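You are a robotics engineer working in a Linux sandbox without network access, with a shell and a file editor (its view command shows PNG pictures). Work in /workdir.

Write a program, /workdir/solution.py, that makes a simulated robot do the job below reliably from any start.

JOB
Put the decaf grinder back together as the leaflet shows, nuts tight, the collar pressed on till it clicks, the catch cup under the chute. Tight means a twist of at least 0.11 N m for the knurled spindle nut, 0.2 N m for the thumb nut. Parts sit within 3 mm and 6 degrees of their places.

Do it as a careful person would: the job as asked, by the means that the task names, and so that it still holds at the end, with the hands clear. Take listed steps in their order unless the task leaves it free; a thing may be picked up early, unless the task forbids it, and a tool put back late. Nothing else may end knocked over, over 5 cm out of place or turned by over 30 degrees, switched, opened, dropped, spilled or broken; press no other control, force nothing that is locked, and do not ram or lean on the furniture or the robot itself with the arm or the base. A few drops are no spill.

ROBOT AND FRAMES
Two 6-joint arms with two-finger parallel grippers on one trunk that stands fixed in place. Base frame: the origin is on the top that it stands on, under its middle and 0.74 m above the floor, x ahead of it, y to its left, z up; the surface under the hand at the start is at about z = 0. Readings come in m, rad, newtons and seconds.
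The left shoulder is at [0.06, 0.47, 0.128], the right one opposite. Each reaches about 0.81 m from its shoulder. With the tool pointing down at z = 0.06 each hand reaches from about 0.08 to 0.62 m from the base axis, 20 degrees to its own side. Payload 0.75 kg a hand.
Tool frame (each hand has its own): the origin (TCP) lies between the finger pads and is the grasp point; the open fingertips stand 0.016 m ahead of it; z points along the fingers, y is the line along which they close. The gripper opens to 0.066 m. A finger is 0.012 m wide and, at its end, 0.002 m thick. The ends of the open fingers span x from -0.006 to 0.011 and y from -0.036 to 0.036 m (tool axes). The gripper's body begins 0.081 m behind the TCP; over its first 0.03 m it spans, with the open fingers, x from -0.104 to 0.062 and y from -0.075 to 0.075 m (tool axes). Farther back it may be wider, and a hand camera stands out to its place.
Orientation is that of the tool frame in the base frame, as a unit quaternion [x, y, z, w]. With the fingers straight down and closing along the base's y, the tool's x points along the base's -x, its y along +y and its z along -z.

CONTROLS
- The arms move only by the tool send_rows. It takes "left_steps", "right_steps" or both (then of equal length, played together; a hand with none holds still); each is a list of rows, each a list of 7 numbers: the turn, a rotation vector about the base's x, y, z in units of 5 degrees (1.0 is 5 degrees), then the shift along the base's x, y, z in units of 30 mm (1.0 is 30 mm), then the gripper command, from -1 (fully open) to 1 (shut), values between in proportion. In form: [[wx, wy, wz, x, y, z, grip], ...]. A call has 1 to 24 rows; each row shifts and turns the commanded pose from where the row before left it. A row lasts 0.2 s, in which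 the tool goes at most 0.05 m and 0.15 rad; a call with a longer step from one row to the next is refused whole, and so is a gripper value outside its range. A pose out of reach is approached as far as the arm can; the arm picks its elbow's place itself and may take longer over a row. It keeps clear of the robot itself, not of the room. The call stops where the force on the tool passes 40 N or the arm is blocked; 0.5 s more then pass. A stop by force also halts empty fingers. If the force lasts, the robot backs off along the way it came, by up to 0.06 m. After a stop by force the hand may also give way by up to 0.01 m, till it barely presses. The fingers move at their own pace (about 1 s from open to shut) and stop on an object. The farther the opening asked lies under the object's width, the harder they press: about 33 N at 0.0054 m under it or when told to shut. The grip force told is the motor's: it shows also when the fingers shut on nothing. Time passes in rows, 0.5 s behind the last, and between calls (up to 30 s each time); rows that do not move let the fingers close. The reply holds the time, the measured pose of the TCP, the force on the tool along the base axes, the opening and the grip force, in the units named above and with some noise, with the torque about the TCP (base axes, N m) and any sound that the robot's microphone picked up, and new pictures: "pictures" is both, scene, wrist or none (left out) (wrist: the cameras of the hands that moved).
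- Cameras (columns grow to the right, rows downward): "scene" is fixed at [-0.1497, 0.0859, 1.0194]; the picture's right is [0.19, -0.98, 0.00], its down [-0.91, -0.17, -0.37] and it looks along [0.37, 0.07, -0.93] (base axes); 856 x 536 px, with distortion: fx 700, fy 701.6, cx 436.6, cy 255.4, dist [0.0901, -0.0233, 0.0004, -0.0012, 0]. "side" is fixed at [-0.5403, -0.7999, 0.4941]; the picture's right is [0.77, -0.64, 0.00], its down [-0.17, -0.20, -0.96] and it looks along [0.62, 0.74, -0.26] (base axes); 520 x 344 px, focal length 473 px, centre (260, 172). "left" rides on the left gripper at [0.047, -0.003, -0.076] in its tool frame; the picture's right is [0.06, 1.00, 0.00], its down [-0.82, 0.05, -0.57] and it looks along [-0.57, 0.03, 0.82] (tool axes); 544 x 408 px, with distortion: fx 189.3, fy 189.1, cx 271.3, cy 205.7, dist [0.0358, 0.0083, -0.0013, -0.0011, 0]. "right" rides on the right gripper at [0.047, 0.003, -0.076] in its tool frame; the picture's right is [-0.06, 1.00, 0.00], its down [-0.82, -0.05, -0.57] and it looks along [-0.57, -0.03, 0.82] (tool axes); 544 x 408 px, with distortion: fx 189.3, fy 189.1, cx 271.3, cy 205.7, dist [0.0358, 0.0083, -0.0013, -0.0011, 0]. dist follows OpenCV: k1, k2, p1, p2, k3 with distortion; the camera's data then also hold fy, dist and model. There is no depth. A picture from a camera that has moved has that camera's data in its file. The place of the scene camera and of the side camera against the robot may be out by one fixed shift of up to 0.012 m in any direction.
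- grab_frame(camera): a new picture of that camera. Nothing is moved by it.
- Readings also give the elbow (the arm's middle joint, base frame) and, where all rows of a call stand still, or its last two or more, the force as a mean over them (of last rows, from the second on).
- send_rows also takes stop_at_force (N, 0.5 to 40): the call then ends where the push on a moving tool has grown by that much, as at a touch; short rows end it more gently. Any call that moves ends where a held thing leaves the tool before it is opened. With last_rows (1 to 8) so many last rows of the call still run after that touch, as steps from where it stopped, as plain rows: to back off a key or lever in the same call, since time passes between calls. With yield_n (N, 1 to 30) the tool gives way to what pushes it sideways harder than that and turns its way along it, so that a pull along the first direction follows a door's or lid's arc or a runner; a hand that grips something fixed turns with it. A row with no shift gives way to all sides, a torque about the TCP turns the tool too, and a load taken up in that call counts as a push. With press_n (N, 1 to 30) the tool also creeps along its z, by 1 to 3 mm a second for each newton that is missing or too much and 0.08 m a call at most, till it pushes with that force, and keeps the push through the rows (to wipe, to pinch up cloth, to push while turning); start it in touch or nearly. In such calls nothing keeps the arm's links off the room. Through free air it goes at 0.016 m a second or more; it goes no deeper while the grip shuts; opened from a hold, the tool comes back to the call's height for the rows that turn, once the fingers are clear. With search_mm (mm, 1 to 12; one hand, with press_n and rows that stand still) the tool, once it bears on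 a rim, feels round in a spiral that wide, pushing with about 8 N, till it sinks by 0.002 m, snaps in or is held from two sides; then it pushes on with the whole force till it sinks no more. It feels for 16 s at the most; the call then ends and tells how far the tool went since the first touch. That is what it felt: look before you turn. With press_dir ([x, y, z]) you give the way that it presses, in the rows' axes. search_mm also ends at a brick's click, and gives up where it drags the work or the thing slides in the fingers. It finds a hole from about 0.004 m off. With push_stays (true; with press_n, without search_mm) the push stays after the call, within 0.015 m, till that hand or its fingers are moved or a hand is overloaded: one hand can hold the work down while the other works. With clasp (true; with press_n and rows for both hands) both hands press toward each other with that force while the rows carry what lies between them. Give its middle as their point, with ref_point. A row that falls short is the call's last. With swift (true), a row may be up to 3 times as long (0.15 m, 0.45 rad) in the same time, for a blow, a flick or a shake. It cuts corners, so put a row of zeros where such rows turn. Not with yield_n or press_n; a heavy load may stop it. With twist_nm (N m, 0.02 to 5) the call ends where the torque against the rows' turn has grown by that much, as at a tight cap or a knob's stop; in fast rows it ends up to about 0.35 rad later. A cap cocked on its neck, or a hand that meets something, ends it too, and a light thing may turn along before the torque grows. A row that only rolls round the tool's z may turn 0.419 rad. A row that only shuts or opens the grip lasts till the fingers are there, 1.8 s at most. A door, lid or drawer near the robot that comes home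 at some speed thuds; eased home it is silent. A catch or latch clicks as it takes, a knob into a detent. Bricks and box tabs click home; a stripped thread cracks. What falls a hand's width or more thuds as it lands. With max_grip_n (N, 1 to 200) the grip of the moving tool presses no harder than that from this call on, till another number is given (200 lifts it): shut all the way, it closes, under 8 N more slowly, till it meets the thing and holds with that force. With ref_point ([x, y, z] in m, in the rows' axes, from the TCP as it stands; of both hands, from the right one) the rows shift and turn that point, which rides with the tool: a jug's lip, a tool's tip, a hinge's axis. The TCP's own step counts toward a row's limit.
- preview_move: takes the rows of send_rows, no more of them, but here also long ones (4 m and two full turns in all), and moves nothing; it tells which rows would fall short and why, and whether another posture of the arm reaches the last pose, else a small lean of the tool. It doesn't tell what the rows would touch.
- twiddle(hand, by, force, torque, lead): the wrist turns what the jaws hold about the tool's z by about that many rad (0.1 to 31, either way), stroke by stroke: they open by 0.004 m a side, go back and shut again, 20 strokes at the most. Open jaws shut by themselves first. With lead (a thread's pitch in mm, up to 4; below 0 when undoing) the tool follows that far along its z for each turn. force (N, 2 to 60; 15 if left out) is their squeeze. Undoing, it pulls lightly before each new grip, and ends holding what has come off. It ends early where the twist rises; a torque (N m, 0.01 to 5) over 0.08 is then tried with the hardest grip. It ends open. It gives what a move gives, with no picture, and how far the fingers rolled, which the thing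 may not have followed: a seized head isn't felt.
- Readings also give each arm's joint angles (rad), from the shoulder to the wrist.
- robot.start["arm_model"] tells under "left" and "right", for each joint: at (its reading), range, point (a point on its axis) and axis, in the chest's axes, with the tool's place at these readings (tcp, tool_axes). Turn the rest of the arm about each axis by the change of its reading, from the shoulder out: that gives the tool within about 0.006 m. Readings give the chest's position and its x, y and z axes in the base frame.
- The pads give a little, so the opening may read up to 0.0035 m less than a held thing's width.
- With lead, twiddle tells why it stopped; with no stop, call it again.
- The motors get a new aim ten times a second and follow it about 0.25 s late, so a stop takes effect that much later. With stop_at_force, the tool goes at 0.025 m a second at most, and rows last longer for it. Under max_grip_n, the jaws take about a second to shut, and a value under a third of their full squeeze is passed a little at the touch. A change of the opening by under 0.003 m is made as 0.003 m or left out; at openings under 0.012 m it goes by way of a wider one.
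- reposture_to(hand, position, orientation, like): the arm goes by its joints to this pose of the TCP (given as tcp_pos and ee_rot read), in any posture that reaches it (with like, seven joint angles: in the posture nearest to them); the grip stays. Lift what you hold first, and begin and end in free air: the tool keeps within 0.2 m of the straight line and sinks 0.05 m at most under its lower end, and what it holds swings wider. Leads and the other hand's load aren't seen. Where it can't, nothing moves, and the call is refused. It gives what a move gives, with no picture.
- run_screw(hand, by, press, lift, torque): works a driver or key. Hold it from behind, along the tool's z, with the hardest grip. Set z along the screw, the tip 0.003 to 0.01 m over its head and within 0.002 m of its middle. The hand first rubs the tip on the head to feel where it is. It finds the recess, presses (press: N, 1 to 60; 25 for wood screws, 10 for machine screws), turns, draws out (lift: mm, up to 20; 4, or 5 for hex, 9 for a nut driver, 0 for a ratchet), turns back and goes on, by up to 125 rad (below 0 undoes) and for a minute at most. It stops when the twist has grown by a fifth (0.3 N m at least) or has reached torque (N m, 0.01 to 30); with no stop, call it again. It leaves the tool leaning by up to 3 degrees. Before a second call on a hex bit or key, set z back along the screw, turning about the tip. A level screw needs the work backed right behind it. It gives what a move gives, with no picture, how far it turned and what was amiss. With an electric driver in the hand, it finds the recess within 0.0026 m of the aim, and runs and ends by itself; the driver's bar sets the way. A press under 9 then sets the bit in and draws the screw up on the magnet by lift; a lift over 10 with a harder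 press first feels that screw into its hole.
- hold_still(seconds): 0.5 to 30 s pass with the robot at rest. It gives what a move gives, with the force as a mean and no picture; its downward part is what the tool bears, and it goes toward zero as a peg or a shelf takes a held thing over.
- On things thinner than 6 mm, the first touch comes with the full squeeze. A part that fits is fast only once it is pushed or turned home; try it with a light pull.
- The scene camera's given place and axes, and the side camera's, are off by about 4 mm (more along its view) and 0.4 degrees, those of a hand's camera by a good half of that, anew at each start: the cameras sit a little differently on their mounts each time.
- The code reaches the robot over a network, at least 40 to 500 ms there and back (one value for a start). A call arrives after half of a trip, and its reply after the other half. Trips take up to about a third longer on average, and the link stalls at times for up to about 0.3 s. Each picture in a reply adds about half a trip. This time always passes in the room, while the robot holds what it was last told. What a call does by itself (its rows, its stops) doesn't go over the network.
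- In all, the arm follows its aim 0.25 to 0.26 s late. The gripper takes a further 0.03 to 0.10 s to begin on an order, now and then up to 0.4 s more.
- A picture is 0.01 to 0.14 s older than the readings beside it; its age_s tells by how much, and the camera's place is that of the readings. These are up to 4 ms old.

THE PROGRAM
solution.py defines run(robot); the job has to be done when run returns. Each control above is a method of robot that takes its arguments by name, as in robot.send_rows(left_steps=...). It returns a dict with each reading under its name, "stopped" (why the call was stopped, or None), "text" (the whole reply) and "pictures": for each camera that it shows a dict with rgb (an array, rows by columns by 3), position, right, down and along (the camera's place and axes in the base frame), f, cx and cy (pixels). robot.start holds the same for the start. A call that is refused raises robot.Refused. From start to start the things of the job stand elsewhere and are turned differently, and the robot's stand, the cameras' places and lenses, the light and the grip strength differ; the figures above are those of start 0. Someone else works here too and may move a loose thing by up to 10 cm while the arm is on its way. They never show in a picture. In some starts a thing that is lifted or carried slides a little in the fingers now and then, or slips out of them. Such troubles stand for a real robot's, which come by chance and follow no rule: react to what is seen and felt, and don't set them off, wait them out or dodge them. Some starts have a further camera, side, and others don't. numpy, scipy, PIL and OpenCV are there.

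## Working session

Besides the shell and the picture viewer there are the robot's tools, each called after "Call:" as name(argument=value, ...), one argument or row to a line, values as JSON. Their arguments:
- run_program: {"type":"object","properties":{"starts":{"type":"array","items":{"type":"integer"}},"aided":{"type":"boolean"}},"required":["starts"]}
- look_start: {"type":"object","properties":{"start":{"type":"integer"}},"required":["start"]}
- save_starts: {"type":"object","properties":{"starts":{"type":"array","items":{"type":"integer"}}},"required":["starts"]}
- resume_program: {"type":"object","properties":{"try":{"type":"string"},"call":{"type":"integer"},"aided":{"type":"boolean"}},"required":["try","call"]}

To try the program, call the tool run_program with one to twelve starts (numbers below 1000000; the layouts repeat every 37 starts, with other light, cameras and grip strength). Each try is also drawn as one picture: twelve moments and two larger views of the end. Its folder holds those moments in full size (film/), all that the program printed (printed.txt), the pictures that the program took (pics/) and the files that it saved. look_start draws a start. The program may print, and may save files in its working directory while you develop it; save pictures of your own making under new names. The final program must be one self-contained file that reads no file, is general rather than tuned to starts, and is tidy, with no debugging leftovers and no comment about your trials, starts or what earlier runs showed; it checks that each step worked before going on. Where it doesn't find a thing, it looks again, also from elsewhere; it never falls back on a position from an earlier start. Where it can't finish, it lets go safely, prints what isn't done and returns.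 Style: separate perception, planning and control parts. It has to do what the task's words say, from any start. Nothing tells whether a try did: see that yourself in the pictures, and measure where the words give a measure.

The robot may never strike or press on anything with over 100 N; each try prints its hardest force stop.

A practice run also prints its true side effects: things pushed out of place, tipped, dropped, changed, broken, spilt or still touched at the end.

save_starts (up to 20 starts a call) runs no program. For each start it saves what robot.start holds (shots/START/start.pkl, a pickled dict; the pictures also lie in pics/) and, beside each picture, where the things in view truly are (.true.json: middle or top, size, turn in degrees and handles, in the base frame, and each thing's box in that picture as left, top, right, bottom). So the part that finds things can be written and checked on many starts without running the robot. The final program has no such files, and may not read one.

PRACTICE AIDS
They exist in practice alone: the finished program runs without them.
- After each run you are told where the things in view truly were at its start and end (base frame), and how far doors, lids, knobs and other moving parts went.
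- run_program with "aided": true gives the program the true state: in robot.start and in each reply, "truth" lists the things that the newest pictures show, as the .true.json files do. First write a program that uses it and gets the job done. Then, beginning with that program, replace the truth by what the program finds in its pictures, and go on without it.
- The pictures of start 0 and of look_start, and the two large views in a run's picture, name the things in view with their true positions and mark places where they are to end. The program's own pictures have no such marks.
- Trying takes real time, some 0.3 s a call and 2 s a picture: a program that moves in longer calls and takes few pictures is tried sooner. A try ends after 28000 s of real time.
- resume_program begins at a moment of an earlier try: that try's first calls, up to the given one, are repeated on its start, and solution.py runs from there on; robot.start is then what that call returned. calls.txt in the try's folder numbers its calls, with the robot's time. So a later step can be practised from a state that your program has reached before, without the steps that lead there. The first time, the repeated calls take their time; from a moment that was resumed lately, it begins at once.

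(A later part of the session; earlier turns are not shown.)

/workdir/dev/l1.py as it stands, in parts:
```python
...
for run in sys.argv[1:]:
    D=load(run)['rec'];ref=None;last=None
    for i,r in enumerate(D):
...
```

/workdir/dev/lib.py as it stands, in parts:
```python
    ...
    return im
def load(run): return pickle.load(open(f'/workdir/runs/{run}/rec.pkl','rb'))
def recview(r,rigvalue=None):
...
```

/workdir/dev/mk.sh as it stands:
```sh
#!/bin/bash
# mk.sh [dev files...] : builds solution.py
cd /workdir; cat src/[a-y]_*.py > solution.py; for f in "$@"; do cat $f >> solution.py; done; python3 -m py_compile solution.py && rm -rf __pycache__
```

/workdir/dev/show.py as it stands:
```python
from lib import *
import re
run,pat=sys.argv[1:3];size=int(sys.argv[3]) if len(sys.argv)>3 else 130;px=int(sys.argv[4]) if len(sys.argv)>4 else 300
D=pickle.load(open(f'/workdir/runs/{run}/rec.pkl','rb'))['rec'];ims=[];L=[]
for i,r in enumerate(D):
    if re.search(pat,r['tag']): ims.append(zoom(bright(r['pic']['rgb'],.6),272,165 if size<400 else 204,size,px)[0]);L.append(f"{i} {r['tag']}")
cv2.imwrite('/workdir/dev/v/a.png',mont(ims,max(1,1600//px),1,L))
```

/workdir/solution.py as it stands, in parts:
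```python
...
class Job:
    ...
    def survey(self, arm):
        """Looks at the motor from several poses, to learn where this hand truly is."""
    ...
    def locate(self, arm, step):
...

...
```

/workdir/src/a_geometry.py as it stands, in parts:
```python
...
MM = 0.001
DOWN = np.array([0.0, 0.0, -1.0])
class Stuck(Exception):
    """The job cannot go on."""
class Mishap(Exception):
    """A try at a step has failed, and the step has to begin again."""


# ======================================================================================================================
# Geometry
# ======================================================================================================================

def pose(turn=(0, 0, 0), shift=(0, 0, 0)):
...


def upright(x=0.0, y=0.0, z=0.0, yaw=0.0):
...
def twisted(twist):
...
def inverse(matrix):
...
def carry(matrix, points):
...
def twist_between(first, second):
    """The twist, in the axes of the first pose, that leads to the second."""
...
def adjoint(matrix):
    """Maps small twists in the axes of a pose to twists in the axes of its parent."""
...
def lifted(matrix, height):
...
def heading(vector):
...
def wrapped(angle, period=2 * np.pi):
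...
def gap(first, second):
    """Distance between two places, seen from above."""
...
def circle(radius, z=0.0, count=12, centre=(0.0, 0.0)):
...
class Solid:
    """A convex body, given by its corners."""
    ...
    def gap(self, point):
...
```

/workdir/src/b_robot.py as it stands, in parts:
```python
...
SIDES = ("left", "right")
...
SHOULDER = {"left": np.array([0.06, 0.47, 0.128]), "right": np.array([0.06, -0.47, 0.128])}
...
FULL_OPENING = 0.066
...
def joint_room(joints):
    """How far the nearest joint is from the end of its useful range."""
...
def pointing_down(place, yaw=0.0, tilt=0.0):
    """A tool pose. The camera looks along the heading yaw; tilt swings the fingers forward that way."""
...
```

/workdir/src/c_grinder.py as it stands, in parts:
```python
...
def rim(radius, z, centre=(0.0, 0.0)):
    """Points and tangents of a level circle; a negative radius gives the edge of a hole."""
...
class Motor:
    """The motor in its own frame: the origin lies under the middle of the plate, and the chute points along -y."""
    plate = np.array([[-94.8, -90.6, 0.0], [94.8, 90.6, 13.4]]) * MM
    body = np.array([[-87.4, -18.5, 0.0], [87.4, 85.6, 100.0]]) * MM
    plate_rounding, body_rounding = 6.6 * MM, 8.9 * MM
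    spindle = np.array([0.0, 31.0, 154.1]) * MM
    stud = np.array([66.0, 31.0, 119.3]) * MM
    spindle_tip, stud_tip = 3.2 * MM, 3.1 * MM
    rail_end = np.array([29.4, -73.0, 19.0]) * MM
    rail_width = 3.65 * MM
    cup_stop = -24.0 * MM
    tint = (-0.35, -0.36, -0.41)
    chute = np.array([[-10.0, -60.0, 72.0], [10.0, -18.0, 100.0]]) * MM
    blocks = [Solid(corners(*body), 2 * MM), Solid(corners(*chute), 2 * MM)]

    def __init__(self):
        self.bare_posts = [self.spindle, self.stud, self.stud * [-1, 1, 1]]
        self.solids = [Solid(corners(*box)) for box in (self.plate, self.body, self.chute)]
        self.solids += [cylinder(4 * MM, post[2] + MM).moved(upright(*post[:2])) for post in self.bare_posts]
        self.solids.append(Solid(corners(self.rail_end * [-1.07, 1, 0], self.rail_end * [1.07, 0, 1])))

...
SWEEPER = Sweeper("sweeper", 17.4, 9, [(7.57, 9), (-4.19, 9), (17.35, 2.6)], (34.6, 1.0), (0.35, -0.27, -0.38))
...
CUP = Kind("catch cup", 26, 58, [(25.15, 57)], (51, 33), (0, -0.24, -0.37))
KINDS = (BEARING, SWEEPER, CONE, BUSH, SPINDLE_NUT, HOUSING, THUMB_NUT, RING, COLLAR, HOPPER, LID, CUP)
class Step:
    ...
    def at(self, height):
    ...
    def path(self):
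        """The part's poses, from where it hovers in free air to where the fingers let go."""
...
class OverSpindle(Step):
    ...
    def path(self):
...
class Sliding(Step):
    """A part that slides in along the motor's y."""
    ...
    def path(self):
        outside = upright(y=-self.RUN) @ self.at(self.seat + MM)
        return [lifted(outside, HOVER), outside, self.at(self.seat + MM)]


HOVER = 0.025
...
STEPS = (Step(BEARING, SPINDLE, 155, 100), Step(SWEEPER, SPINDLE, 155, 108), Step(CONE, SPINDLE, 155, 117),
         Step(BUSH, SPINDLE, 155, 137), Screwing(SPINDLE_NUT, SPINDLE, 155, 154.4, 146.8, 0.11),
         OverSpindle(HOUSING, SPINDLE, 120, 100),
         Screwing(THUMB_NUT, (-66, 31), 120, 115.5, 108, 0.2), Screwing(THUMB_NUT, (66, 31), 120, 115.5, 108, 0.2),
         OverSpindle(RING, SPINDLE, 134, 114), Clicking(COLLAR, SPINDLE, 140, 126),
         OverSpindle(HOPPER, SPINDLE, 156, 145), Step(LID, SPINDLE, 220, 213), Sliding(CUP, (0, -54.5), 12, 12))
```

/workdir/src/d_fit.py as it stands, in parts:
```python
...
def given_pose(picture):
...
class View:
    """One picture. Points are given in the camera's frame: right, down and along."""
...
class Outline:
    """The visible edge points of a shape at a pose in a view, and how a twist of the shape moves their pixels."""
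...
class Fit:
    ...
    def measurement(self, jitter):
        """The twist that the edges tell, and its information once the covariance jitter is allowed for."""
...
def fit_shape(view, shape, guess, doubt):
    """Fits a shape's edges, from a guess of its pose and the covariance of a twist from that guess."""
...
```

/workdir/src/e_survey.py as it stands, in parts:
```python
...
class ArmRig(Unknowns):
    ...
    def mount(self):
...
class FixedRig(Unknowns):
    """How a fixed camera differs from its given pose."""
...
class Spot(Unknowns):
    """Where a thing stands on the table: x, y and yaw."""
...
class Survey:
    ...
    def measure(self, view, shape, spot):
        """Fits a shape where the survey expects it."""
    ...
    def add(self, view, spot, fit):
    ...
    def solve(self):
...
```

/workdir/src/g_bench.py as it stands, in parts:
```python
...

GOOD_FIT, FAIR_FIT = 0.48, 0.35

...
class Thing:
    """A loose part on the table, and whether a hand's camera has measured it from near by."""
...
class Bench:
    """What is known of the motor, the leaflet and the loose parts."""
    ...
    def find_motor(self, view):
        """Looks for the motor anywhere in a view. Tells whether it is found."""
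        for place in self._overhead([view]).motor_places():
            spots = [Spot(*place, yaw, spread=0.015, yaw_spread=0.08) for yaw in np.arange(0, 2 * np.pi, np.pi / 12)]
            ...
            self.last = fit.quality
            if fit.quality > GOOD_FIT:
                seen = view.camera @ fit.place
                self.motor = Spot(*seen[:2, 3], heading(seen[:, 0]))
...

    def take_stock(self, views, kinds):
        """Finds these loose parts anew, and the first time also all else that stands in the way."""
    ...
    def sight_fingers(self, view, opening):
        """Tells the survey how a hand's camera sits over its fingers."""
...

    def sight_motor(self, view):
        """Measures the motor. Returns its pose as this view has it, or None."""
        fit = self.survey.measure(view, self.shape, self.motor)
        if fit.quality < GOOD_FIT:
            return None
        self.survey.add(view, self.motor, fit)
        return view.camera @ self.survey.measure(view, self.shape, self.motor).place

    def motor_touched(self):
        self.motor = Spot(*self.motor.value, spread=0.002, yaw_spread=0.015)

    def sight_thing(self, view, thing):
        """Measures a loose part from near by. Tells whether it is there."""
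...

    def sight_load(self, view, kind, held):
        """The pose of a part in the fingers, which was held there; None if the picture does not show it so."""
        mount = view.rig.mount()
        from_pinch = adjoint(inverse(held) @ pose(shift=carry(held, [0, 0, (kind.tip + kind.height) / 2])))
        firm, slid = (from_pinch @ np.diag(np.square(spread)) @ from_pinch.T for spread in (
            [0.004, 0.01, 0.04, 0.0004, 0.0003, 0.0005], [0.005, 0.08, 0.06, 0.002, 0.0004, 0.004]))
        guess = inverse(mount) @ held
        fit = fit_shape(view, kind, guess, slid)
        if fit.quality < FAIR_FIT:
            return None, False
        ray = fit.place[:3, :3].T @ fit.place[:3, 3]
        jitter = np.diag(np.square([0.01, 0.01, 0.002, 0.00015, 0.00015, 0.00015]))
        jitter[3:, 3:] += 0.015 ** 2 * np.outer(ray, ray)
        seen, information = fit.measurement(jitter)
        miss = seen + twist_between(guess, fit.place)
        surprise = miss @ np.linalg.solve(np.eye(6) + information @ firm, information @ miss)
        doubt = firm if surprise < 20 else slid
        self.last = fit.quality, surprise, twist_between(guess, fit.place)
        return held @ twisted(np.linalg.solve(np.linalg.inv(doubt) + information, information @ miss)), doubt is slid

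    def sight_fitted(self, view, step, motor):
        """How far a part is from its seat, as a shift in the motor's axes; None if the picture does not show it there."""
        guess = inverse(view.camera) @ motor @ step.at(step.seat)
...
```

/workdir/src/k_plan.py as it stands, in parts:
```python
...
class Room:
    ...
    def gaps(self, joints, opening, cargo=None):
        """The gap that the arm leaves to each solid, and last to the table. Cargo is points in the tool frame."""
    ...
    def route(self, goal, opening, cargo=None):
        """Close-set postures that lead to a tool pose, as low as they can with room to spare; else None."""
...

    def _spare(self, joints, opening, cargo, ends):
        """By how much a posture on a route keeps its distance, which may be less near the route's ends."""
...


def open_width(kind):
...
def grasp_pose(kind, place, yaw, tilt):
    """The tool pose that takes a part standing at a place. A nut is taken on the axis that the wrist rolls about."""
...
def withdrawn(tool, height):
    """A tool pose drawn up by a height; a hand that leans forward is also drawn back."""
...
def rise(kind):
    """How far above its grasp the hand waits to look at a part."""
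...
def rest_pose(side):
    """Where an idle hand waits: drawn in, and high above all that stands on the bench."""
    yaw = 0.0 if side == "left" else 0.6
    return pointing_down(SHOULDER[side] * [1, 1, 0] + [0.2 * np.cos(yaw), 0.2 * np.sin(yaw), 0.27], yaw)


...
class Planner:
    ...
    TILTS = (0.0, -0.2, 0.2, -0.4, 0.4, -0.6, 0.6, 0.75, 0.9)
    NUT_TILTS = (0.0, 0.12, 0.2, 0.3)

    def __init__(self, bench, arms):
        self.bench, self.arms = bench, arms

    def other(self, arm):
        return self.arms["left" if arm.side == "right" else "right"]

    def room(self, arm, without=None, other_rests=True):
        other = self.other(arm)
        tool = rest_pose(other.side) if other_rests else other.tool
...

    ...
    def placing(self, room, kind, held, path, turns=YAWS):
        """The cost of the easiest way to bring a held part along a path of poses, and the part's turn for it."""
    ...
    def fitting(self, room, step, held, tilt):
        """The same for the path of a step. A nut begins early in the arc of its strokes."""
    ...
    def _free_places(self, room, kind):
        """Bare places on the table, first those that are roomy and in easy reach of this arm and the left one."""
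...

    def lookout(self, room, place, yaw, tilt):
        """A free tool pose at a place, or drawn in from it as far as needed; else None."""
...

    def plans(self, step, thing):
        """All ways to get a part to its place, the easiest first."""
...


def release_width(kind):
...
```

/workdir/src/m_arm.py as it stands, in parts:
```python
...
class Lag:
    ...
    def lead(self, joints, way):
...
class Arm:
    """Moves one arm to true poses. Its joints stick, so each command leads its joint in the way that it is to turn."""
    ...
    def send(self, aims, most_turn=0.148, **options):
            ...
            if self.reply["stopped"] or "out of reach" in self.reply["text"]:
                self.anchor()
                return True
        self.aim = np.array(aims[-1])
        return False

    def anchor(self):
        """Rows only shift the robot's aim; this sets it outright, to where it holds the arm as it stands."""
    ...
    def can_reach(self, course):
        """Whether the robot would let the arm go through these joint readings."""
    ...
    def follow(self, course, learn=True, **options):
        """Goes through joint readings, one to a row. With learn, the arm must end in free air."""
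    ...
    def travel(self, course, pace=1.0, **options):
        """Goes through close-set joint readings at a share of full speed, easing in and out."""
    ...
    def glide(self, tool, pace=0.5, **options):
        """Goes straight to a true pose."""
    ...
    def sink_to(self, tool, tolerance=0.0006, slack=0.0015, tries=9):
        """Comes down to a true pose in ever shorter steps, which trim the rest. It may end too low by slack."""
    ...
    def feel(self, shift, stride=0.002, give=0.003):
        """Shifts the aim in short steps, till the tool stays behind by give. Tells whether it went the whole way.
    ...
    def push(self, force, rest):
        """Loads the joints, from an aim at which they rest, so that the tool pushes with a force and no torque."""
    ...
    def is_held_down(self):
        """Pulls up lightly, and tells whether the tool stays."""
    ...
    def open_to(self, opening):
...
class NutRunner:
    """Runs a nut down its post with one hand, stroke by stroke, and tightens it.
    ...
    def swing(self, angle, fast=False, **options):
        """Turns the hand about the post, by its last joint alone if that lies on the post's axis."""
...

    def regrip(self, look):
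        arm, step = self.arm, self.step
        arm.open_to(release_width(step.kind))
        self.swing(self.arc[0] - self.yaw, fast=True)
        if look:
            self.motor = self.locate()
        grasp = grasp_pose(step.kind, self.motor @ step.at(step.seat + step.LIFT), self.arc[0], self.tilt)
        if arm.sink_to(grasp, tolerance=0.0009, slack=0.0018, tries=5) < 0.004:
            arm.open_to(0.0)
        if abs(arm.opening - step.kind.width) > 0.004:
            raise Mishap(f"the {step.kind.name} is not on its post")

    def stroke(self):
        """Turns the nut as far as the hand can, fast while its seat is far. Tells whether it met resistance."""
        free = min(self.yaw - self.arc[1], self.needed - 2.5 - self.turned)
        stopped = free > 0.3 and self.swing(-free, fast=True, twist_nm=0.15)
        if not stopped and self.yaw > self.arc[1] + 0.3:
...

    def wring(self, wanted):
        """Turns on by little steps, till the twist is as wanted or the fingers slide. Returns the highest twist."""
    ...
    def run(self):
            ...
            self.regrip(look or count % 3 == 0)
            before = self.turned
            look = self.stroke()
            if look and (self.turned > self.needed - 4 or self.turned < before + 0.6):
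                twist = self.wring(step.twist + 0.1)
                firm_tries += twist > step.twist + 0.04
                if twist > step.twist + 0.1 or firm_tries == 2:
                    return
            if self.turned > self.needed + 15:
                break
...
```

View /workdir/dev/v/a.png

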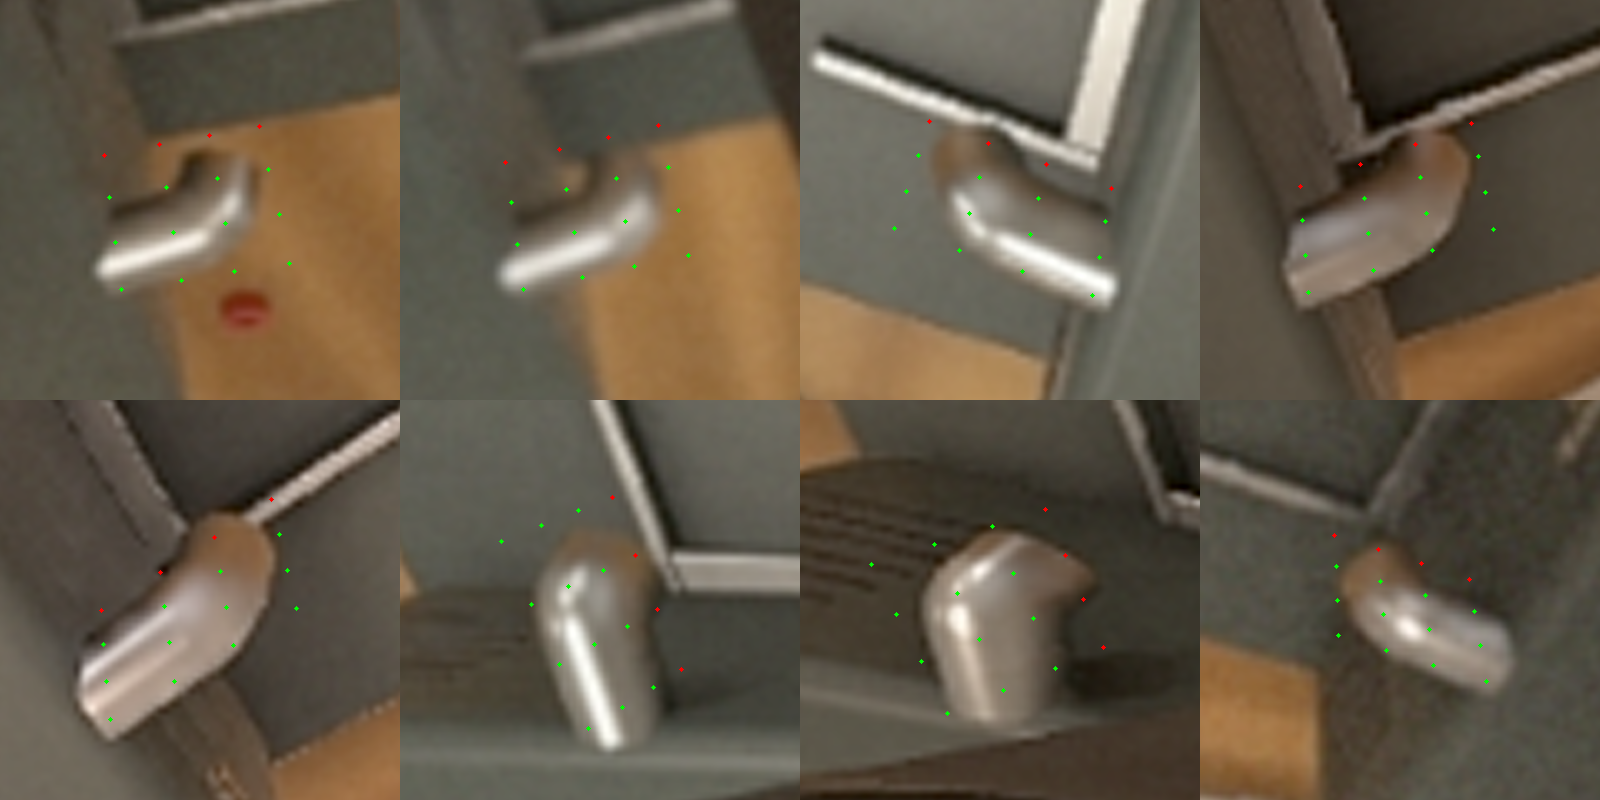

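```bash
cd /workdir && python3 - <<'E'
p='src/c_grinder.py';s=open(p).read()
s=s.replace('''        outside = upright(y=-self.RUN) @ self.at(self.seat + MM)
        return [lifted(outside, HOVER), outside, self.at(self.seat + MM)]''','''        outside = upright(y=-self.RUN) @ self.at(self.entry)
        return [lifted(outside, HOVER), outside, self.at(self.entry)]''').replace("Sliding(CUP, (0, -54.5), 12, 12)","Sliding(CUP, (0, -54.5), 15, 12)")
s=s.replace("chute = np.array([[-10.0, -60.0, 72.0], [10.0, -18.0, 100.0]]) * MM","chute = np.array([[-8.0, -50.0, 77.0], [8.0, -18.0, 100.0]]) * MM").replace("[94.8, 90.6, 13.4]","[94.8, 90.6, 13.4]")
open(p,'w').write(s)

p='src/a_geometry.py';s=open(p).read()
s=s.replace('''    """A try at a step has failed, and the step has to begin again."""
''','''    """A try at a step has failed, and the step has to begin again."""


class Slipped(Mishap):
    """A part has left the fingers."""
''')
open(p,'w').write(s)

p='src/g_bench.py';s=open(p).read()
s=s.replace("GOOD_FIT, FAIR_FIT = 0.48, 0.35","SURE_FIT, GOOD_FIT, FAIR_FIT = 0.66, 0.48, 0.35")
s=s.replace('''            if fit.quality > GOOD_FIT:
                seen = view''','''            if fit.quality > SURE_FIT and fit.share > 0.4:
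                seen = view''')
a=s.index('    def sight_motor(self');b=s.index('        self.survey.add(view, self.motor, fit)')
s=s[:a]+'''    def sight_motor(self, view):
        """Measures the motor. Returns its pose as this view has it, or None."""
        view = copy(view)
        place = inverse(view.camera) @ self.motor.pose()
        view.screens = view.screens + [(solid, place @ step.at(step.seat)) for step in self.fitted[5:] for solid in step.kind.solids]
        fit = self.survey.measure(view, self.shape, self.motor)
        self.last = fit.quality, fit.share
        if fit.quality < GOOD_FIT or fit.share < 0.15:
            return None
'''+s[b:]
a=s.index('    def sight_load(self');b=s.index('    def sight_fitted(')
s=s[:a]+'''    def sight_load(self, view, kind, held):
        """The pose of a part in the fingers, which was taken at the pose held, and whether it has slid since."""
        from_pinch = adjoint(inverse(held) @ pose(shift=carry(held, [0, 0, (kind.tip + kind.height) / 2])))
        firm, loose = (from_pinch @ np.diag(np.square(spread)) @ from_pinch.T for spread in (
            [0.004, 0.008, 0.04, 0.0005, 0.0003, 0.0005], [0.005, 0.1, 0.06, 0.0025, 0.0004, 0.004]))
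        guess = inverse(view.rig.mount()) @ held
        near, far = fit_shape(view, kind, guess, firm), fit_shape(view, kind, guess, loose)
        shift = np.sqrt(np.mean(np.square(Outline(view, kind, guess).outward_motion @ twist_between(guess, far.place))))
        self.last = near.quality, far.quality, shift, twist_between(guess, far.place)
        if shift > 2.5 and far.quality > max(GOOD_FIT, near.quality + 0.08):
            return view.rig.mount() @ far.place, True
        if near.quality < FAIR_FIT:
            return held, False
        from_top = adjoint(upright(z=kind.rims[0, 1]))
        jitter = from_top @ np.diag(np.square([0.04, 0.04, 0.002, 0.0002, 0.0002, 0.0002])) @ from_top.T
        ray = near.place[:3, :3].T @ near.place[:3, 3] + [0, 0, kind.rims[0, 1]]
        jitter[3:, 3:] += 0.015 ** 2 * np.outer(ray, ray)
        seen, information = near.measurement(jitter)
        miss = seen + twist_between(guess, near.place)
        return held @ twisted(np.linalg.solve(np.linalg.inv(firm) + information, information @ miss)), False

'''+s[b:]
s=s.replace('''    def motor_touched(self):''','''    def add_fitted(self, step):
        self.fitted.append(step)
        self.shape.bare_posts = [post for post in self.shape.bare_posts if gap(post, step.place) > 0.01]

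    def motor_touched(self):''')
open(p,'w').write(s)

p='src/k_plan.py';s=open(p).read()
s=s.replace('''    NUT_TILTS = (0.0, 0.12, 0.2, 0.3)
''','''    NUT_TILTS = (0.0, 0.12, 0.2, 0.3)
    # Views of the motor that show how an arm differs from its readings: out, sideways, height, yaw and tilt.
    MOTOR_VIEWS = {"left": ((0.02, 0, 0.27, 0, 0), (0, 0.05, 0.22, -1.2, 0), (0.02, -0.05, 0.22, 1.2, 0),
                            (-0.08, 0, 0.22, 0, 0.35), (0.02, 0, 0.21, -2, -0.1), (-0.06, 0.06, 0.24, -0.6, -0.2)),
                   "right": ((-0.08, 0, 0.24, 0, 0), (-0.1, 0.08, 0.2, -0.8, 0), (-0.1, -0.08, 0.2, 0.8, 0.2),
                             (-0.16, 0, 0.16, 0, 0.3))}
    # Views that cover the bench: x, y and yaw.
    BENCH_VIEWS = {"left": ((0.13, 0.22, 0), (0.32, 0.36, -1.5), (0.3, 0.52, -1.5)),
                   "right": ((0.42, -0.1, 0.6), (0.45, -0.24, 0.3), (0.33, -0.12, 1.5), (0.14, -0.17, 0), (0.3, -0.28, 1.5))}
''')
a=s.index('    def lookout(self');b=s.index('    def plans(self')
s=s[:a]+'''    def _lookout(self, room, place, yaw, tilt):
        """A free tool pose at a place, or drawn in from it as far as needed; else None."""
        inward = (SHOULDER[room.arm.side] - place) * [1, 1, 0]
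        for share in np.arange(0, 0.6, 0.03):
            tool = pointing_down(place + share * inward, yaw, tilt)
            if room.cost([tool], FULL_OPENING) < 1.2 and room.gaps(room.arm.rig.joints(tool), FULL_OPENING).min() > 0.03:
                return tool
        return None

    def tour(self, arm, number):
        """Poses from which a hand sees the motor, if its place is known, and the bench. They differ with the number."""
        wishes = [((x, y, 0.24), yaw, 0.0) for x, y, yaw in self.BENCH_VIEWS[arm.side]]
        if self.bench.motor is not None:
            centre = carry(self.bench.motor.pose(), [0, 0.015, 0])
            ahead = heading(centre - SHOULDER[arm.side])
            wishes = [(carry(upright(*centre[:2], yaw=ahead), view[:3]), ahead + view[3], view[4])
                      for view in self.MOTOR_VIEWS[arm.side]] + wishes
        room, change = self.room(arm), np.sin(2.4 * number)
        tools = [self._lookout(room, np.add(place, [0.04 * change, 0, 0]), yaw + 0.3 * change, tilt) for place, yaw, tilt in wishes]
        return [tool for tool in tools if tool is not None]

    def parking(self, arm, kind, held):
        """A free place where an arm can set down the part that it holds; else None."""
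        room = self.room(arm)
        return next((place for place in self._free_places(room, kind)
                     if self.placing(room, kind, held, [lifted(place, HOVER), place])[0] < np.inf), None)

'''+s[b:]
s=s.replace('yaw = 0.0 if side == "left" else 0.6','yaw = 0.0 if side == "left" else 0.75')
open(p,'w').write(s)

p='src/m_arm.py';s=open(p).read()
s=s.replace('''                self.anchor()
                return True
        self.aim''','''                slipped = "left the tool" in (self.reply["stopped"] or "")
                self.anchor()
                if slipped:
                    raise Slipped(f"a part has slipped out of the {self.side} hand")
                return True
        self.aim''')
a=s.index('    def regrip(self');b=s.index('    def stroke(self')
s=s[:a]+'''    def regrip(self, look):
        arm, step = self.arm, self.step
        for _ in range(3):
            arm.open_to(release_width(step.kind))
            self.swing(self.arc[0] - self.yaw, fast=True)
            if look:
                self.motor = self.locate()
            grasp = grasp_pose(step.kind, self.motor @ step.at(step.seat + step.LIFT), self.arc[0], self.tilt)
            if arm.sink_to(grasp, tolerance=0.0009, slack=0.0018, tries=5) < 0.004:
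                arm.open_to(0.0)
            if abs(arm.opening - step.kind.width) < 0.004:
                return
            look = True
        raise Stuck(f"the fingers do not find the {step.kind.name} on its post")

'''+s[b:]
s=s.replace('''            before = self.turned
            look = self.stroke()
            if look and (self.turned > self.needed - 4 or self.turned < before + 0.6):
                twist = self.wring(step.twist + 0.1)
                firm_tries += twist > step.twist + 0.04
                if twist > step.twist + 0.1 or firm_tries == 2:
                    return
''','''            before, twist = self.turned, 0.0
            try:
                look = self.stroke()
                if look and (self.turned > self.needed - 4 or self.turned < before + 0.6):
                    twist = self.wring(step.twist + 0.1)
            except Slipped:
                look = True
            firm_tries += twist > step.twist + 0.04
            if twist > step.twist + 0.1 or firm_tries == 2:
                return
''')
open(p,'w').write(s)
E
cat > src/p_job.py <<'E'


# ======================================================================================================================
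# Control: both arms at the bench
# ======================================================================================================================

@dataclass
class Load:
    """A part in a hand, with its pose in the tool frame as it was taken and as it was last seen."""
    arm: Arm
    kind: Kind
    tilt: float
    taken: np.ndarray
    held: np.ndarray
    slid: bool = False

    @property
    def place(self):
        return self.arm.tool @ self.held

    def tool_for(self, place):
        return place @ inverse(self.held)

    def points(self):
        return carry(self.held, np.concatenate([solid.points for solid in self.kind.solids]))


class Hands:
    """Looks round the bench, takes parts up and sets them down. One arm works while the other rests."""

    def __init__(self, robot):
        self.robot = robot
        self.arms = {side: Arm(robot, side) for side in SIDES}
        self.bench = Bench()
        self.planner = Planner(self.bench, self.arms)
        self.scene_rig = FixedRig()
        self.tours, self.close_views = 0, []
        self.load = None

    def move(self, arm, tool):
        """Takes an arm along a free route to a pose."""
        cargo = self.load.points() if self.load and self.load.arm is arm else None
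        for _ in range(3):
            if not arm.anchored:
                arm.anchor()
            opening = max(arm.opening, (1 - arm.grip) * FULL_OPENING / 2)
            room = self.planner.room(arm, other_rests=False)
            course = room.route(tool, opening, cargo)
            if course is not None and not arm.travel(course):
                return
            arm.glide(room.way_out(opening, cargo))
        raise Mishap(f"the {arm.side} arm finds no free route")

    def rest(self, arm):
        if np.linalg.norm(arm.tool[:3, 3] - rest_pose(arm.side)[:3, 3]) > 0.04:
            self.move(arm, rest_pose(arm.side))

    def go(self, arm, tool):
        self.rest(self.planner.other(arm))
        self.move(arm, tool)

    def rise_and_rest(self):
        for arm in self.arms.values():
            arm.anchor()
            if arm.tool[2, 3] < 0.22:
                arm.glide(lifted(arm.tool, 0.26 - arm.tool[2, 3]), pace=1.0)
        for side in SIDES[::-1]:
            self.rest(self.arms[side])

    def find_motor(self):
        """Looks for the motor with the scene camera, and with the left hand's where that fails."""
        picture = self.robot.grab_frame(camera="scene")["pictures"]["scene"]
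        if self.bench.find_motor(View(picture, self.scene_rig, given_pose(picture))) or self.bench.motor is not None:
            return
        for number, arm in product(range(2), self.arms.values()):
            for tool in self.planner.tour(arm, number):
                self.go(arm, tool)
                if self.bench.find_motor(arm.view()):
                    return
        raise Stuck("the grinder's motor is not to be found")

    def look_round(self):
        """Takes both hands' cameras over the bench. That shows where the hands truly are, and where the parts stand."""
        views, self.close_views = self.close_views, []
        self.find_motor()
        self.bench.motor_touched()
        for arm in self.arms.values():
            arm.grip, sightings = -1.0, 0
            for number, tool in enumerate(self.planner.tour(arm, self.tours)):
                self.go(arm, tool)
                views.append(arm.view())
                if self.tours == 0 and number < 2:
                    self.bench.sight_fingers(views[-1], arm.opening)
                sightings += self.bench.sight_motor(views[-1]) is not None
            if sightings < 2 and self.tours == 0:
                raise Mishap(f"the {arm.side} camera does not find the motor")
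        self.tours += 1
        self.bench.take_stock(views, [step.kind for step in STEPS if step not in self.bench.fitted])

    def sight(self, arm, thing):
        view = arm.view()
        if not self.bench.sight_thing(view, thing):
            self.close_views = [view]
            raise Mishap(f"the {thing.kind.name} is not where it was seen")

    def choose(self, step, thing):
        """The easiest plan for a part that the robot agrees to."""
        for plan in self.planner.plans(step, thing)[:25]:
            arm = plan.arm
            self.rest(self.planner.other(arm))
            tool = grasp_pose(thing.kind, thing.spot.pose(), plan.yaw, plan.tilt)
            course = self.planner.room(arm).route(withdrawn(tool, rise(thing.kind)), FULL_OPENING)
            if course is not None and arm.can_reach([*course, arm.rig.joints(tool)]):
                return plan
        raise Mishap(f"no hand can get at the {thing.kind.name}")

    def approach(self, step, thing):
        """Brings a hand over a part and measures it there. Returns the plan for taking it."""
        kind = thing.kind
        for _ in range(3):
            plan = self.choose(step, thing)
            arm, before = plan.arm, thing.spot.value.copy()
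            arm.grip = 1 - 2 * open_width(kind) / FULL_OPENING
            self.go(arm, withdrawn(grasp_pose(kind, thing.spot.pose(), plan.yaw, plan.tilt), rise(kind)))
            self.sight(arm, thing)
            turn = wrapped(thing.spot.value[2] - before[2], kind.period) if kind.period else 0.0
            plan.yaw += turn
            tool = grasp_pose(kind, thing.spot.pose(), plan.yaw, plan.tilt)
            if abs(turn) < 0.15 and self.planner.room(arm, thing).cost([tool], open_width(kind)) < np.inf:
                return plan
        raise Mishap(f"there is no room to take the {kind.name}")

    def pick(self, plan, thing):
        arm, kind = plan.arm, thing.kind

        def grasp():
            return grasp_pose(kind, thing.spot.pose(), plan.yaw, plan.tilt)

        arm.glide(withdrawn(grasp(), rise(kind) - 0.02))
        self.sight(arm, thing)
        if kind is SWEEPER:
            plan.yaw += wrapped(thing.spot.value[2] - plan.yaw, kind.period)
        arm.sink_to(withdrawn(grasp(), rise(kind) - 0.026), tolerance=0.0015, slack=0.003)
        if kind.height - kind.tip > 0.015:
            arm.glide(withdrawn(grasp(), 0.006), pace=0.3)
        if arm.sink_to(grasp(), tolerance=0.0008, slack=0.001) < 0.002:
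            arm.open_to(0.0)
        held = inverse(arm.tool) @ thing.spot.pose()
        if not -0.005 < arm.opening - kind.width < 0.003:
            arm.open_to(open_width(kind))
            arm.glide(withdrawn(arm.tool, rise(kind)))
            raise Mishap(f"the fingers did not get hold of the {kind.name}")
        held = pose((held[1, 2] / held[2, 2], 0, 0)) @ held
        held[1, 3] = 0.0
        self.bench.things.remove(thing)
        self.load = Load(arm, kind, plan.tilt, held, held)
        arm.glide(withdrawn(lifted(arm.tool, 0.008), 0.022))
        self.check_hold()

    def check_hold(self):
        if self.load.arm.opening < self.load.kind.width - 0.008:
            raise Slipped(f"the {self.load.kind.name} has slipped out of the fingers")

    def look_at_load(self):
        """Measures how the part lies in the fingers. Returns the view."""
        load = self.load
        self.check_hold()
        view = load.arm.view()
        load.held, load.slid = self.bench.sight_load(view, load.kind, load.taken)
        view.screens += [(solid, inverse(load.arm.rig.mount()) @ load.held) for solid in load.kind.solids]
        return view

    def let_go(self, arm, kind, height):
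        """Opens the fingers, and draws the hand up till they are this far above where they were."""
        arm.anchor()
        if self.load:
            self.check_hold()
        arm.open_to(release_width(kind))
        self.load = None
        arm.glide(withdrawn(arm.tool, height))

    def set_down(self, place=None):
        """Stands the part on the table, at the given place if that is free, else at another."""
        load, arm, kind = self.load, self.load.arm, self.load.kind
        for option in (place, self.planner.parking(arm, kind, load.held)):
            if option is not None:
                cost, turn = self.planner.placing(self.planner.room(arm), kind, load.held, [lifted(option, HOVER), option])
                if cost < np.inf:
                    break
        else:
            raise Stuck(f"there is no place to set the {kind.name} down")
        place = option @ upright(yaw=turn)
        self.go(arm, load.tool_for(lifted(place, HOVER)))
        self.look_at_load()
        clear = 0.012 if load.slid else 0.005
        arm.sink_to(load.tool_for(lifted(place, clear)), tolerance=0.002, slack=0.002)
        arm.feel((clear + 0.012) * DOWN, give=0.002)
        standing = Thing(kind, Spot(*load.place[:2, 3], heading(load.place[:, 0])))
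        self.let_go(arm, kind, rise(kind))
        self.bench.things.append(standing)

    def fetch(self, step):
        """Gets the step's part into the hand that is to fit it."""
        for _ in range(3):
            things = [thing for thing in self.bench.things if thing.kind is step.kind]
            if not things:
                raise Mishap(f"the {step.kind.name} is not to be seen")
            thing = min(things, key=lambda thing: gap(thing.spot.value, SHOULDER["left"]))
            plan = self.approach(step, thing)
            self.pick(plan, thing)
            if plan.relay is None:
                return
            self.set_down(plan.relay)
        raise Mishap(f"the {step.kind.name} cannot be brought into reach")


# ======================================================================================================================
# The job
# ======================================================================================================================

class Job(Hands):
    """Goes through the leaflet's steps."""
    NUDGES = [(0, 0), *circle(1.1 * MM, count=6)[:, :2], *circle(2.2 * MM, count=8)[:, :2]]
    TRIES = 7

    def motor_near(self, view, step):
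        """The motor's upright pose, such that the step's place is where this view has it."""
        self.bench.motor_touched()
        seen = self.bench.sight_motor(view)
        if seen is None:
            return self.bench.motor.pose()
        entry = step.at(step.entry)
        return upright(*carry(seen, entry[:3, 3]), heading(seen[:, 0])) @ inverse(entry)

    def take_aim(self, step):
        """Measures the part in the fingers and the motor in one picture. Returns the motor's pose."""
        view = self.look_at_load()
        if self.load.slid:
            raise Mishap(f"the {step.kind.name} has slid in the fingers")
        return self.motor_near(view, step)

    def present(self, step):
        """Holds the part over its place. Returns the turn about its own axis with which it is to go there."""
        load = self.load
        cost, yaw = self.planner.fitting(self.planner.room(load.arm), step, load.held, load.tilt)
        if cost == np.inf:
            raise Mishap(f"the {step.kind.name} cannot be fitted as it is held")
        self.go(load.arm, load.tool_for(self.bench.motor.pose() @ step.path()[0] @ upright(yaw=yaw)))
        return upright(yaw=yaw)

    def lower(self, step, goal):
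        """Lets the part down from its entry till it rests. Tells whether its foot has come to the height goal."""
        load, arm = self.load, self.load.arm

        def down_to(height):
            return (load.place[2, 3] - height) * DOWN

        free = arm.feel(down_to(max(step.entry - 0.008, goal - 0.006)))
        if free and step.entry - goal > 0.02:
            arm.glide(pose(shift=down_to(goal + 0.006)) @ arm.tool, pace=0.25, learn=False)
        if free:
            arm.feel(down_to(goal - 0.008))
        self.check_hold()
        return load.place[2, 3] < goal + min(0.0028, (step.entry - goal) / 2 + 0.0015)

    def insert(self, step, turn, goal, takes=None):
        """Puts the part down to the height goal, and tries beside its place where it meets a rim.

        takes: a further test of each try, as a function of the motor's pose.
        """
        load, arm = self.load, self.load.arm
        motor = self.take_aim(step)
        for number, nudge in enumerate(self.NUDGES):
            def tool_at(height):
                return load.tool_for(motor @ upright(*nudge) @ step.at(height) @ turn)

            arm.glide(tool_at(step.entry + 0.009), pace=0.3)
            if number < 2 or number % 3 == 0:
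                motor = self.take_aim(step)
            arm.sink_to(tool_at(step.entry + 0.003))
            if self.lower(step, goal) and (takes is None or takes(motor)):
                return
            arm.glide(lifted(arm.tool, max(0.002, step.entry + 0.007 - load.place[2, 3])), pace=0.25)
        raise Mishap(f"the {step.kind.name} does not go into its place")

    def screw(self, step, turn):
        arm, tilt = self.load.arm, self.load.tilt
        arc = self.planner.arc(self.planner.room(arm), step, tilt)
        runner = NutRunner(arm, step, tilt, arc, lambda: self.motor_near(arm.view(), step))
        self.insert(step, turn, step.start, runner.engage)
        self.load = None
        runner.run()

    def press(self, step, turn):
        """Sets the part on, and presses it ever harder till it clicks."""
        arm = self.load.arm
        arm.heard = ""
        self.insert(step, turn, step.seat + 0.003)
        arm.anchor()
        rest = arm.joints + arm.lag.lead(arm.joints, np.array([0, 1, 1, 0, 0, 0]))
        for force in np.arange(6, 40, 3):
            if "snap" in arm.heard or "click" in arm.heard:
                return
            if arm.push(force * DOWN, rest):
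                break
        if not arm.is_held_down():
            raise Mishap(f"the {step.kind.name} has not clicked")

    def slide(self, step, turn):
        """Slides the part in just above its floor, trims its place by eye, and lets it down."""
        load, arm = self.load, self.load.arm
        _, outside, inside = (place @ turn for place in step.path())
        motor = self.take_aim(step)
        arm.sink_to(load.tool_for(motor @ outside), slack=0.001)
        motor = self.take_aim(step)
        arm.glide(load.tool_for(motor @ upright(y=-0.005) @ inside), pace=0.2, learn=False)
        for _ in range(5):
            arm.step(load.tool_for(motor @ inside), learn=False)
            motor = self.take_aim(step)
            if gap(load.place[:3, 3], (motor @ inside)[:3, 3]) < 0.0012:
                break
        arm.feel((load.place[2, 3] - step.seat + 0.004) * DOWN, stride=0.001, give=0.0015)
        if gap(load.place[:3, 3], (motor @ inside)[:3, 3]) > 0.0025:
            raise Mishap(f"the {step.kind.name} does not go into its place")

    def back_out(self, step):
        """Takes the part back to where it hovered."""
        load, hover = self.load, self.bench.motor.pose() @ step.path()[0]
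        shift = hover[:3, 3] - load.place[:3, 3]
        if isinstance(step, Sliding):
            load.arm.glide(pose(shift=shift * [1, 1, 0]) @ lifted(load.arm.tool, 0.001), pace=0.25)
        load.arm.glide(lifted(load.arm.tool, max(0.002, shift[2])), pace=0.3)

    def put_in_place(self, step):
        arm, turn = self.load.arm, self.present(step)
        try:
            if isinstance(step, Sliding):
                self.slide(step, turn)
            elif isinstance(step, Screwing):
                self.screw(step, turn)
            elif isinstance(step, Clicking):
                self.press(step, turn)
            else:
                self.insert(step, turn, step.seat)
        except Mishap:
            self.back_out(step)
            raise
        self.let_go(arm, step.kind, step.kind.height - step.kind.tip + 0.012)
        self.bench.add_fitted(step)

    def recover(self, mishap):
        """Empties the hands after a mishap. Tells whether the bench is still as it is known."""
        known = self.load is not None and not isinstance(mishap, Slipped)
        try:
            if known:
                self.set_down()
        except Slipped:
            known = False
        self.load = None
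        return known

    def fit(self, step):
        known = self.tours > 0
        for _ in range(self.TRIES):
            try:
                if not known:
                    self.look_round()
                self.fetch(step)
                self.put_in_place(step)
                return
            except Mishap as mishap:
                print(f"Trying again: {mishap}.")
                known = self.recover(mishap)
        raise Stuck(f"the {step.kind.name} could not be fitted")

    def clear_away(self):
        """Sets down what is still held, and takes both hands away from the work."""
        if self.load:
            self.recover(None)
        for arm in self.arms.values():
            if arm.grip == 1:
                arm.open_to(min(arm.opening + 0.01, FULL_OPENING))
            self.rest(arm)

    def do(self):
        self.rise_and_rest()
        for step in STEPS:
            self.fit(step)
E
cat > src/z_run.py <<'E'


def run(robot):
    job = Job(robot)
    for part in (job.do, job.clear_away):
        try:
            part()
        except (Stuck, Mishap, robot.Refused) as trouble:
            print(f"Stopped: {trouble}.")
    left = [step.kind.name for step in STEPS if step not in job.bench.fitted]
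    print(f"Not fitted: {', '.join(left)}." if left else "The grinder is back together.")
E
python3 - <<'E'
p='/workdir/src/k_plan.py';s=open(p).read()
s=s.replace('''    def _spare(self''','''    def way_out(self, opening, cargo):
        """The pose a little higher, and maybe to one side, that leaves the arm most room."""
        def room_at(tool):
            joints = self.arm.rig.joints(tool)
            return np.minimum(self.gaps(joints, opening, cargo), 0.04).sum() + min(0.0, joint_room(joints))

        shifts = [(0, 0, 0.03), *circle(0.03, 0.02, 8)]
        return max((pose(shift=shift) @ self.arm.tool for shift in shifts), key=room_at)

    def _spare(self''')
open(p,'w').write(s)
E
```

```text
(no output)
```

```bash
cd /workdir && sed -i 's/for step in self.fitted\[5:\] for solid/for step in self.fitted for solid/' src/g_bench.py && python3 - <<'E'
p='/workdir/src/p_job.py';s=open(p).read()
s=s.replace('''        except Mishap:
            self.back_out(step)
''','''        except Mishap:
            if self.load:
                self.back_out(step)
''')
open(p,'w').write(s)
E
cat > dev/h.py <<'E'
# ---- dev harness
import pickle,time,traceback,inspect,builtins
np.set_printoptions(precision=2,suppress=True,linewidth=200)
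BYNAME={k.name:k for k in KINDS}
_LOG=None
def log(*a):
    global _LOG
    _LOG=_LOG or open('log.txt','w');builtins.print(*a,file=_LOG,flush=True)
def print(*a): log('##',*a);builtins.print(*a)
class Log:
    def __init__(s,robot,start):
        s.r=robot;s.start=start;s.Refused=robot.Refused;s.truth={};s.n=0;s.trace=[];s.note(start);s.keys=set(start)
    def note(s,r):
        for n in {t['name'] for t in r.get('truth') or []}: s.truth[n]=[dict(t,call=s.n) for t in r['truth'] if t['name']==n]
    def __getattr__(s,k):
        def f(**kw):
            r=getattr(s.r,k)(**kw);s.n+=1;s.note(r);s.last=r
            s.trace.append((s.n,k,kw,{a:b for a,b in r.items() if a not in('pictures','text','truth')}))
            if k=='preview_move' and 'every row is in reach' not in r['text']: log('   preview:',r['text'][20:120].replace('\n',' '))
            if k in('send_rows','reposture_to'):
                new={a:r[a] for a in set(r)-s.keys if 'mean force' not in a and 'allow' not in a and 'so far' not in a}
                new={a:b for a,b in new.items() if 'torque' not in str(b)}
                if new or r['stopped'] and 'torque' not in r['stopped']: log('   call',s.n,str(new)[:170],r['stopped'])
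            return r
        return f
class DevJob(Job):
    def __init__(s,robot,start=None):
        s.r=Log(robot,start or robot.start);super().__init__(s.r);s.rec=[];s.t0=time.time();s.marks={};s.hook();s.now=''
    def hook(s):
        for a in s.arms.values():
            def f(course,a=a,**k):
                q0=a.joints;r=Arm.follow(a,course,**k)
                s.r.trace[-1][3]['lag']=dict(side=a.side,q0=q0,q=a.joints,aim=a.aim,way=a.way.copy(),goal=course[-1],ok=k.get('learn',True) and a.anchored and not r,by=inspect.stack(0)[1].function);return r
            def v(a=a):
                w=Arm.view(a);s.keep(a.side,inspect.stack(0)[1].function,w.posture,a.opening,a.rig.value.copy());return w
            a.follow=f;a.view=v
    def keep(s,cam,tag,q,opening=None,rig=None):
        p=dict(s.r.last['pictures'][cam]);p['jpg']=cv2.imencode('.jpg',p.pop('rgb'),[cv2.IMWRITE_JPEG_QUALITY,97,cv2.IMWRITE_JPEG_SAMPLING_FACTOR,cv2.IMWRITE_JPEG_SAMPLING_FACTOR_444])[1]
        s.rec.append(dict(tag=tag+' '+(s.load.kind.name if s.load else s.now),hand=cam,pic=p,q=q,opening=opening,truth=dict(s.r.truth),rig=rig,call=s.r.n,tour=s.tours,
            held=s.load and s.load.taken.copy(),motor=s.bench.motor and s.bench.motor.value.copy(),fitted=len(s.bench.fitted)))
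    def tru(s,kind,near=None):
        L=s.r.truth.get(kind.name)
        if not L:return ''
        m=s.r.truth['grinder motor'][0];t=min(L,key=lambda t:gap(t['centre'],m['centre'] if near is None else near))
        loc=carry(inverse(upright(*m['centre'][:2],0,np.radians(m['yaw']))),t['centre'])*1000
        return f"TRUE {t['centre'][:2]} local {loc[:2].round(1)} z {t['foot_top_z']} tilt {t['tilt']} yaw {t['yaw']} (age {s.r.n-t['call']})"
    def look_at_load(s):
        v=super().look_at_load();l=s.bench.last
        log(f'  {s.r.n} load q {l[0]:.2f} {l[1]:.2f} px {l[2]:.1f} {(l[3]*1000).round(0)}',s.load.arm.opening,'SLID' if s.load.slid else '',s.tru(s.load.kind,s.load.place[:3,3]) if l[2]>2 else '');return v
    def motor_near(s,view,step):
        b=s.bench.motor.pose();m=super().motor_near(view,step);l=s.bench.last
        log(f'  {s.r.n} motor q {l[0]:.2f} share {l[1]:.2f} moved {(twist_between(b@step.at(step.entry),m@step.at(step.entry))[2:]*1000).round(1)}');return m
    def lower(s,step,goal):
        r=super().lower(step,goal);log(f'  {s.r.n} lower {r} foot {s.load.place[2,3]*1000:.1f} goal {goal*1000:.1f} F {s.load.arm.force}');return r
    def pick(s,plan,thing):
        log(f'  {s.r.n} plan',plan.arm.side,f'cost {plan.cost:.1f} yaw {plan.yaw:.2f} tilt {plan.tilt}',None if plan.relay is None else plan.relay[:2,3],'at',thing.spot.value*1000,[t['centre'] for t in s.r.truth.get(thing.kind.name,[])]);super().pick(plan,thing)
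    def look_round(s):
        super().look_round();s.r.grab_frame(camera='scene');s.keep('scene','after',None)
        log(f'  {s.r.n} stock',' '.join(f"{t.kind.name.split()[-1][:4]} {t.score:.2f}"+(f"/{min(gap(t.spot.value,u['centre']) for u in s.r.truth[t.kind.name])*1000:.0f}" if t.kind.name in s.r.truth else '') for t in s.bench.things),len(s.bench.things),'of',13-len(s.bench.fitted))
        for k in KINDS:
            for t in s.r.truth.get(k.name,[]):
                if t['tilt']>8: log('   TIPPED',t)
    def put_in_place(s,step):
        a=s.load.arm;super().put_in_place(step);s.check(a,step)
    def check(s,a,step):
        v=a.view();off=s.bench.sight_fitted(v,step,s.motor_near(v,step))
        log(f'  {s.r.n} fitted',None if off is None else (off*1000).round(1),f'q {s.bench.last:.2f}',s.tru(step.kind,carry(s.bench.motor.pose(),[*step.place,0])))
    def fit(s,step):
        s.now=step.kind.name;log(f'== {step.kind.name} call {s.r.n} real {time.time()-s.t0:.0f}s');s.mark(STEPS.index(step));super().fit(step)
    def mark(s,i):
        if s.tours: s.marks[i]=(s.r.n,pickle.dumps(dict(rigs={h:a.rig.value for h,a in s.arms.items()},lag={h:(a.lag.state,a.lag.doubt) for h,a in s.arms.items()},motor=s.bench.motor.value,leaflet=s.bench.leaflet,clutter=[c.points for c in s.bench.clutter],
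            things=[(t.kind.name,t.spot.value) for t in s.bench.things],grip={h:a.grip for h,a in s.arms.items()})))
    def restore(s,O,i):
        for h,a in s.arms.items():
            a.rig.value=O['rigs'][h].copy();a.lag.state,a.lag.doubt=O['lag'][h];a.grip=O['grip'][h];a.rig.guess=a.rig.value.copy();a.rig.spread=a.rig.spread*.05
        b=s.bench;b.motor=Spot(*O['motor'],.001,.005);b.leaflet=O['leaflet'];b.things=[Thing(BYNAME[n],Spot(*v)) for n,v in O['things']];b.clutter=[Solid(c) for c in O['clutter']];s.tours=1
        for st in STEPS[:i]: b.add_fitted(st)
        s.r.keys|=set(s.r.start)
    def save(s):
        pickle.dump(dict(rec=s.rec,trace=s.r.trace,marks=s.marks,spot=s.bench.motor and s.bench.motor.value,rigs={h:a.rig.value for h,a in s.arms.items()}),open('rec.pkl','wb'));print('calls',s.r.n,f'real {time.time()-s.t0:.0f}s')
def _wrap(name,fmt):
    old=getattr(NutRunner,name)
    def f(s,*a,**k):
        t=time.time();r=old(s,*a,**k);log(f'   {s.arm.robot.n} {name}',fmt(s,r),f'{time.time()-t:.0f}s');return r
    setattr(NutRunner,name,f)
_wrap('stroke',lambda s,r:f'{s.turned:.1f} twist {s.arm.twist:.2f} {r}')
_wrap('wring',lambda s,r:f'{np.array(s.last)} {s.arm.opening}')
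_wrap('engage',lambda s,r:f'{r} turned {s.turned:.1f} arc {np.array(s.arc)}')
def dev_run(robot,cls=DevJob,old=None,i=0,steps=None):
    st=None
    if old:
        O=pickle.loads(pickle.load(open(f'/workdir/runs/{old}/rec.pkl','rb'))['marks'][i][1])
        st=robot.send_rows(left_steps=[[0]*6+[O['grip']['left']]],right_steps=[[0]*6+[O['grip']['right']]],pictures='both')
    j=cls(robot,st)
    def work():
        if old:
            j.restore(O,i)
            for step in STEPS[i:steps]: j.fit(step)
        else: j.do()
    for part in (work,j.clear_away):
        try: part()
        except (Stuck,Mishap) as e: print('Stopped:',e)
        except Exception: log(traceback.format_exc());print(traceback.format_exc()[-300:])
    print('fitted',len(j.bench.fitted));j.save()
E
echo 'def run(robot): dev_run(robot)' > dev/r.py
python3 - <<'E'
p='/workdir/dev/lib.py';s=open(p).read()
s=s.replace("def load(run): return pickle.load(open(f'/workdir/runs/{run}/rec.pkl','rb'))","""class Pic(dict):
    def __missing__(s,k):
        if k!='rgb': raise KeyError(k)
        return cv2.imdecode(s['jpg'],1)
def load(run):
    D=pickle.load(open(f'/workdir/runs/{run}/rec.pkl','rb'))
    for r in D['rec']: r['pic']=Pic(r['pic'])
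    return D""")
open(p,'w').write(s)
p='/workdir/dev/show.py';s=open(p).read()
s=s.replace("pickle.load(open(f'/workdir/runs/{run}/rec.pkl','rb'))['rec']","load(run)['rec']")
open(p,'w').write(s)
E
dev/mk.sh dev/h.py dev/r.py; df -h /workdir | tail -1; du -sh runs; cd dev; (timeout 500 python3 p1.py 7 10 12 16 | cut -c1-250)
```

```text
/dev/vda        252G  3.4G   78G   5% /
1.1G	runs
7 [0.41 0.12] 89 l1 l1 l1 l1 l1 l0 l1 l1 r3t-4>l1 l2t4 r1>l0 r1>l0 NONE(catch cup[ 0.4  -0.15]) 46s
10 [0.39 0.15] 95 l1 l2t2 l1 l1 l1 l0 l1 l5t-6>l1 l1t2 r1>l0 r7t8>l0 l0 NONE(catch cup[ 0.23 -0.18]) 48s
12 [0.33 0.28] 97 l1 NONE(sweeper[0.19 0.41]) l1 l2t2 l2 l0 l1 l4t2>l1 l1 l0 l1t2 l0 l2t-4 14s
16 [0.2  0.06] -88 l1 l1 l1 l1 l1 l1 l1 l4t2>l1 l1t2 l1t2 NONE(bean hopper[0.64 0.02]) r4t2>l3t-4 NONE(catch cup[ 0.33 -0.2 ]) 31s
```

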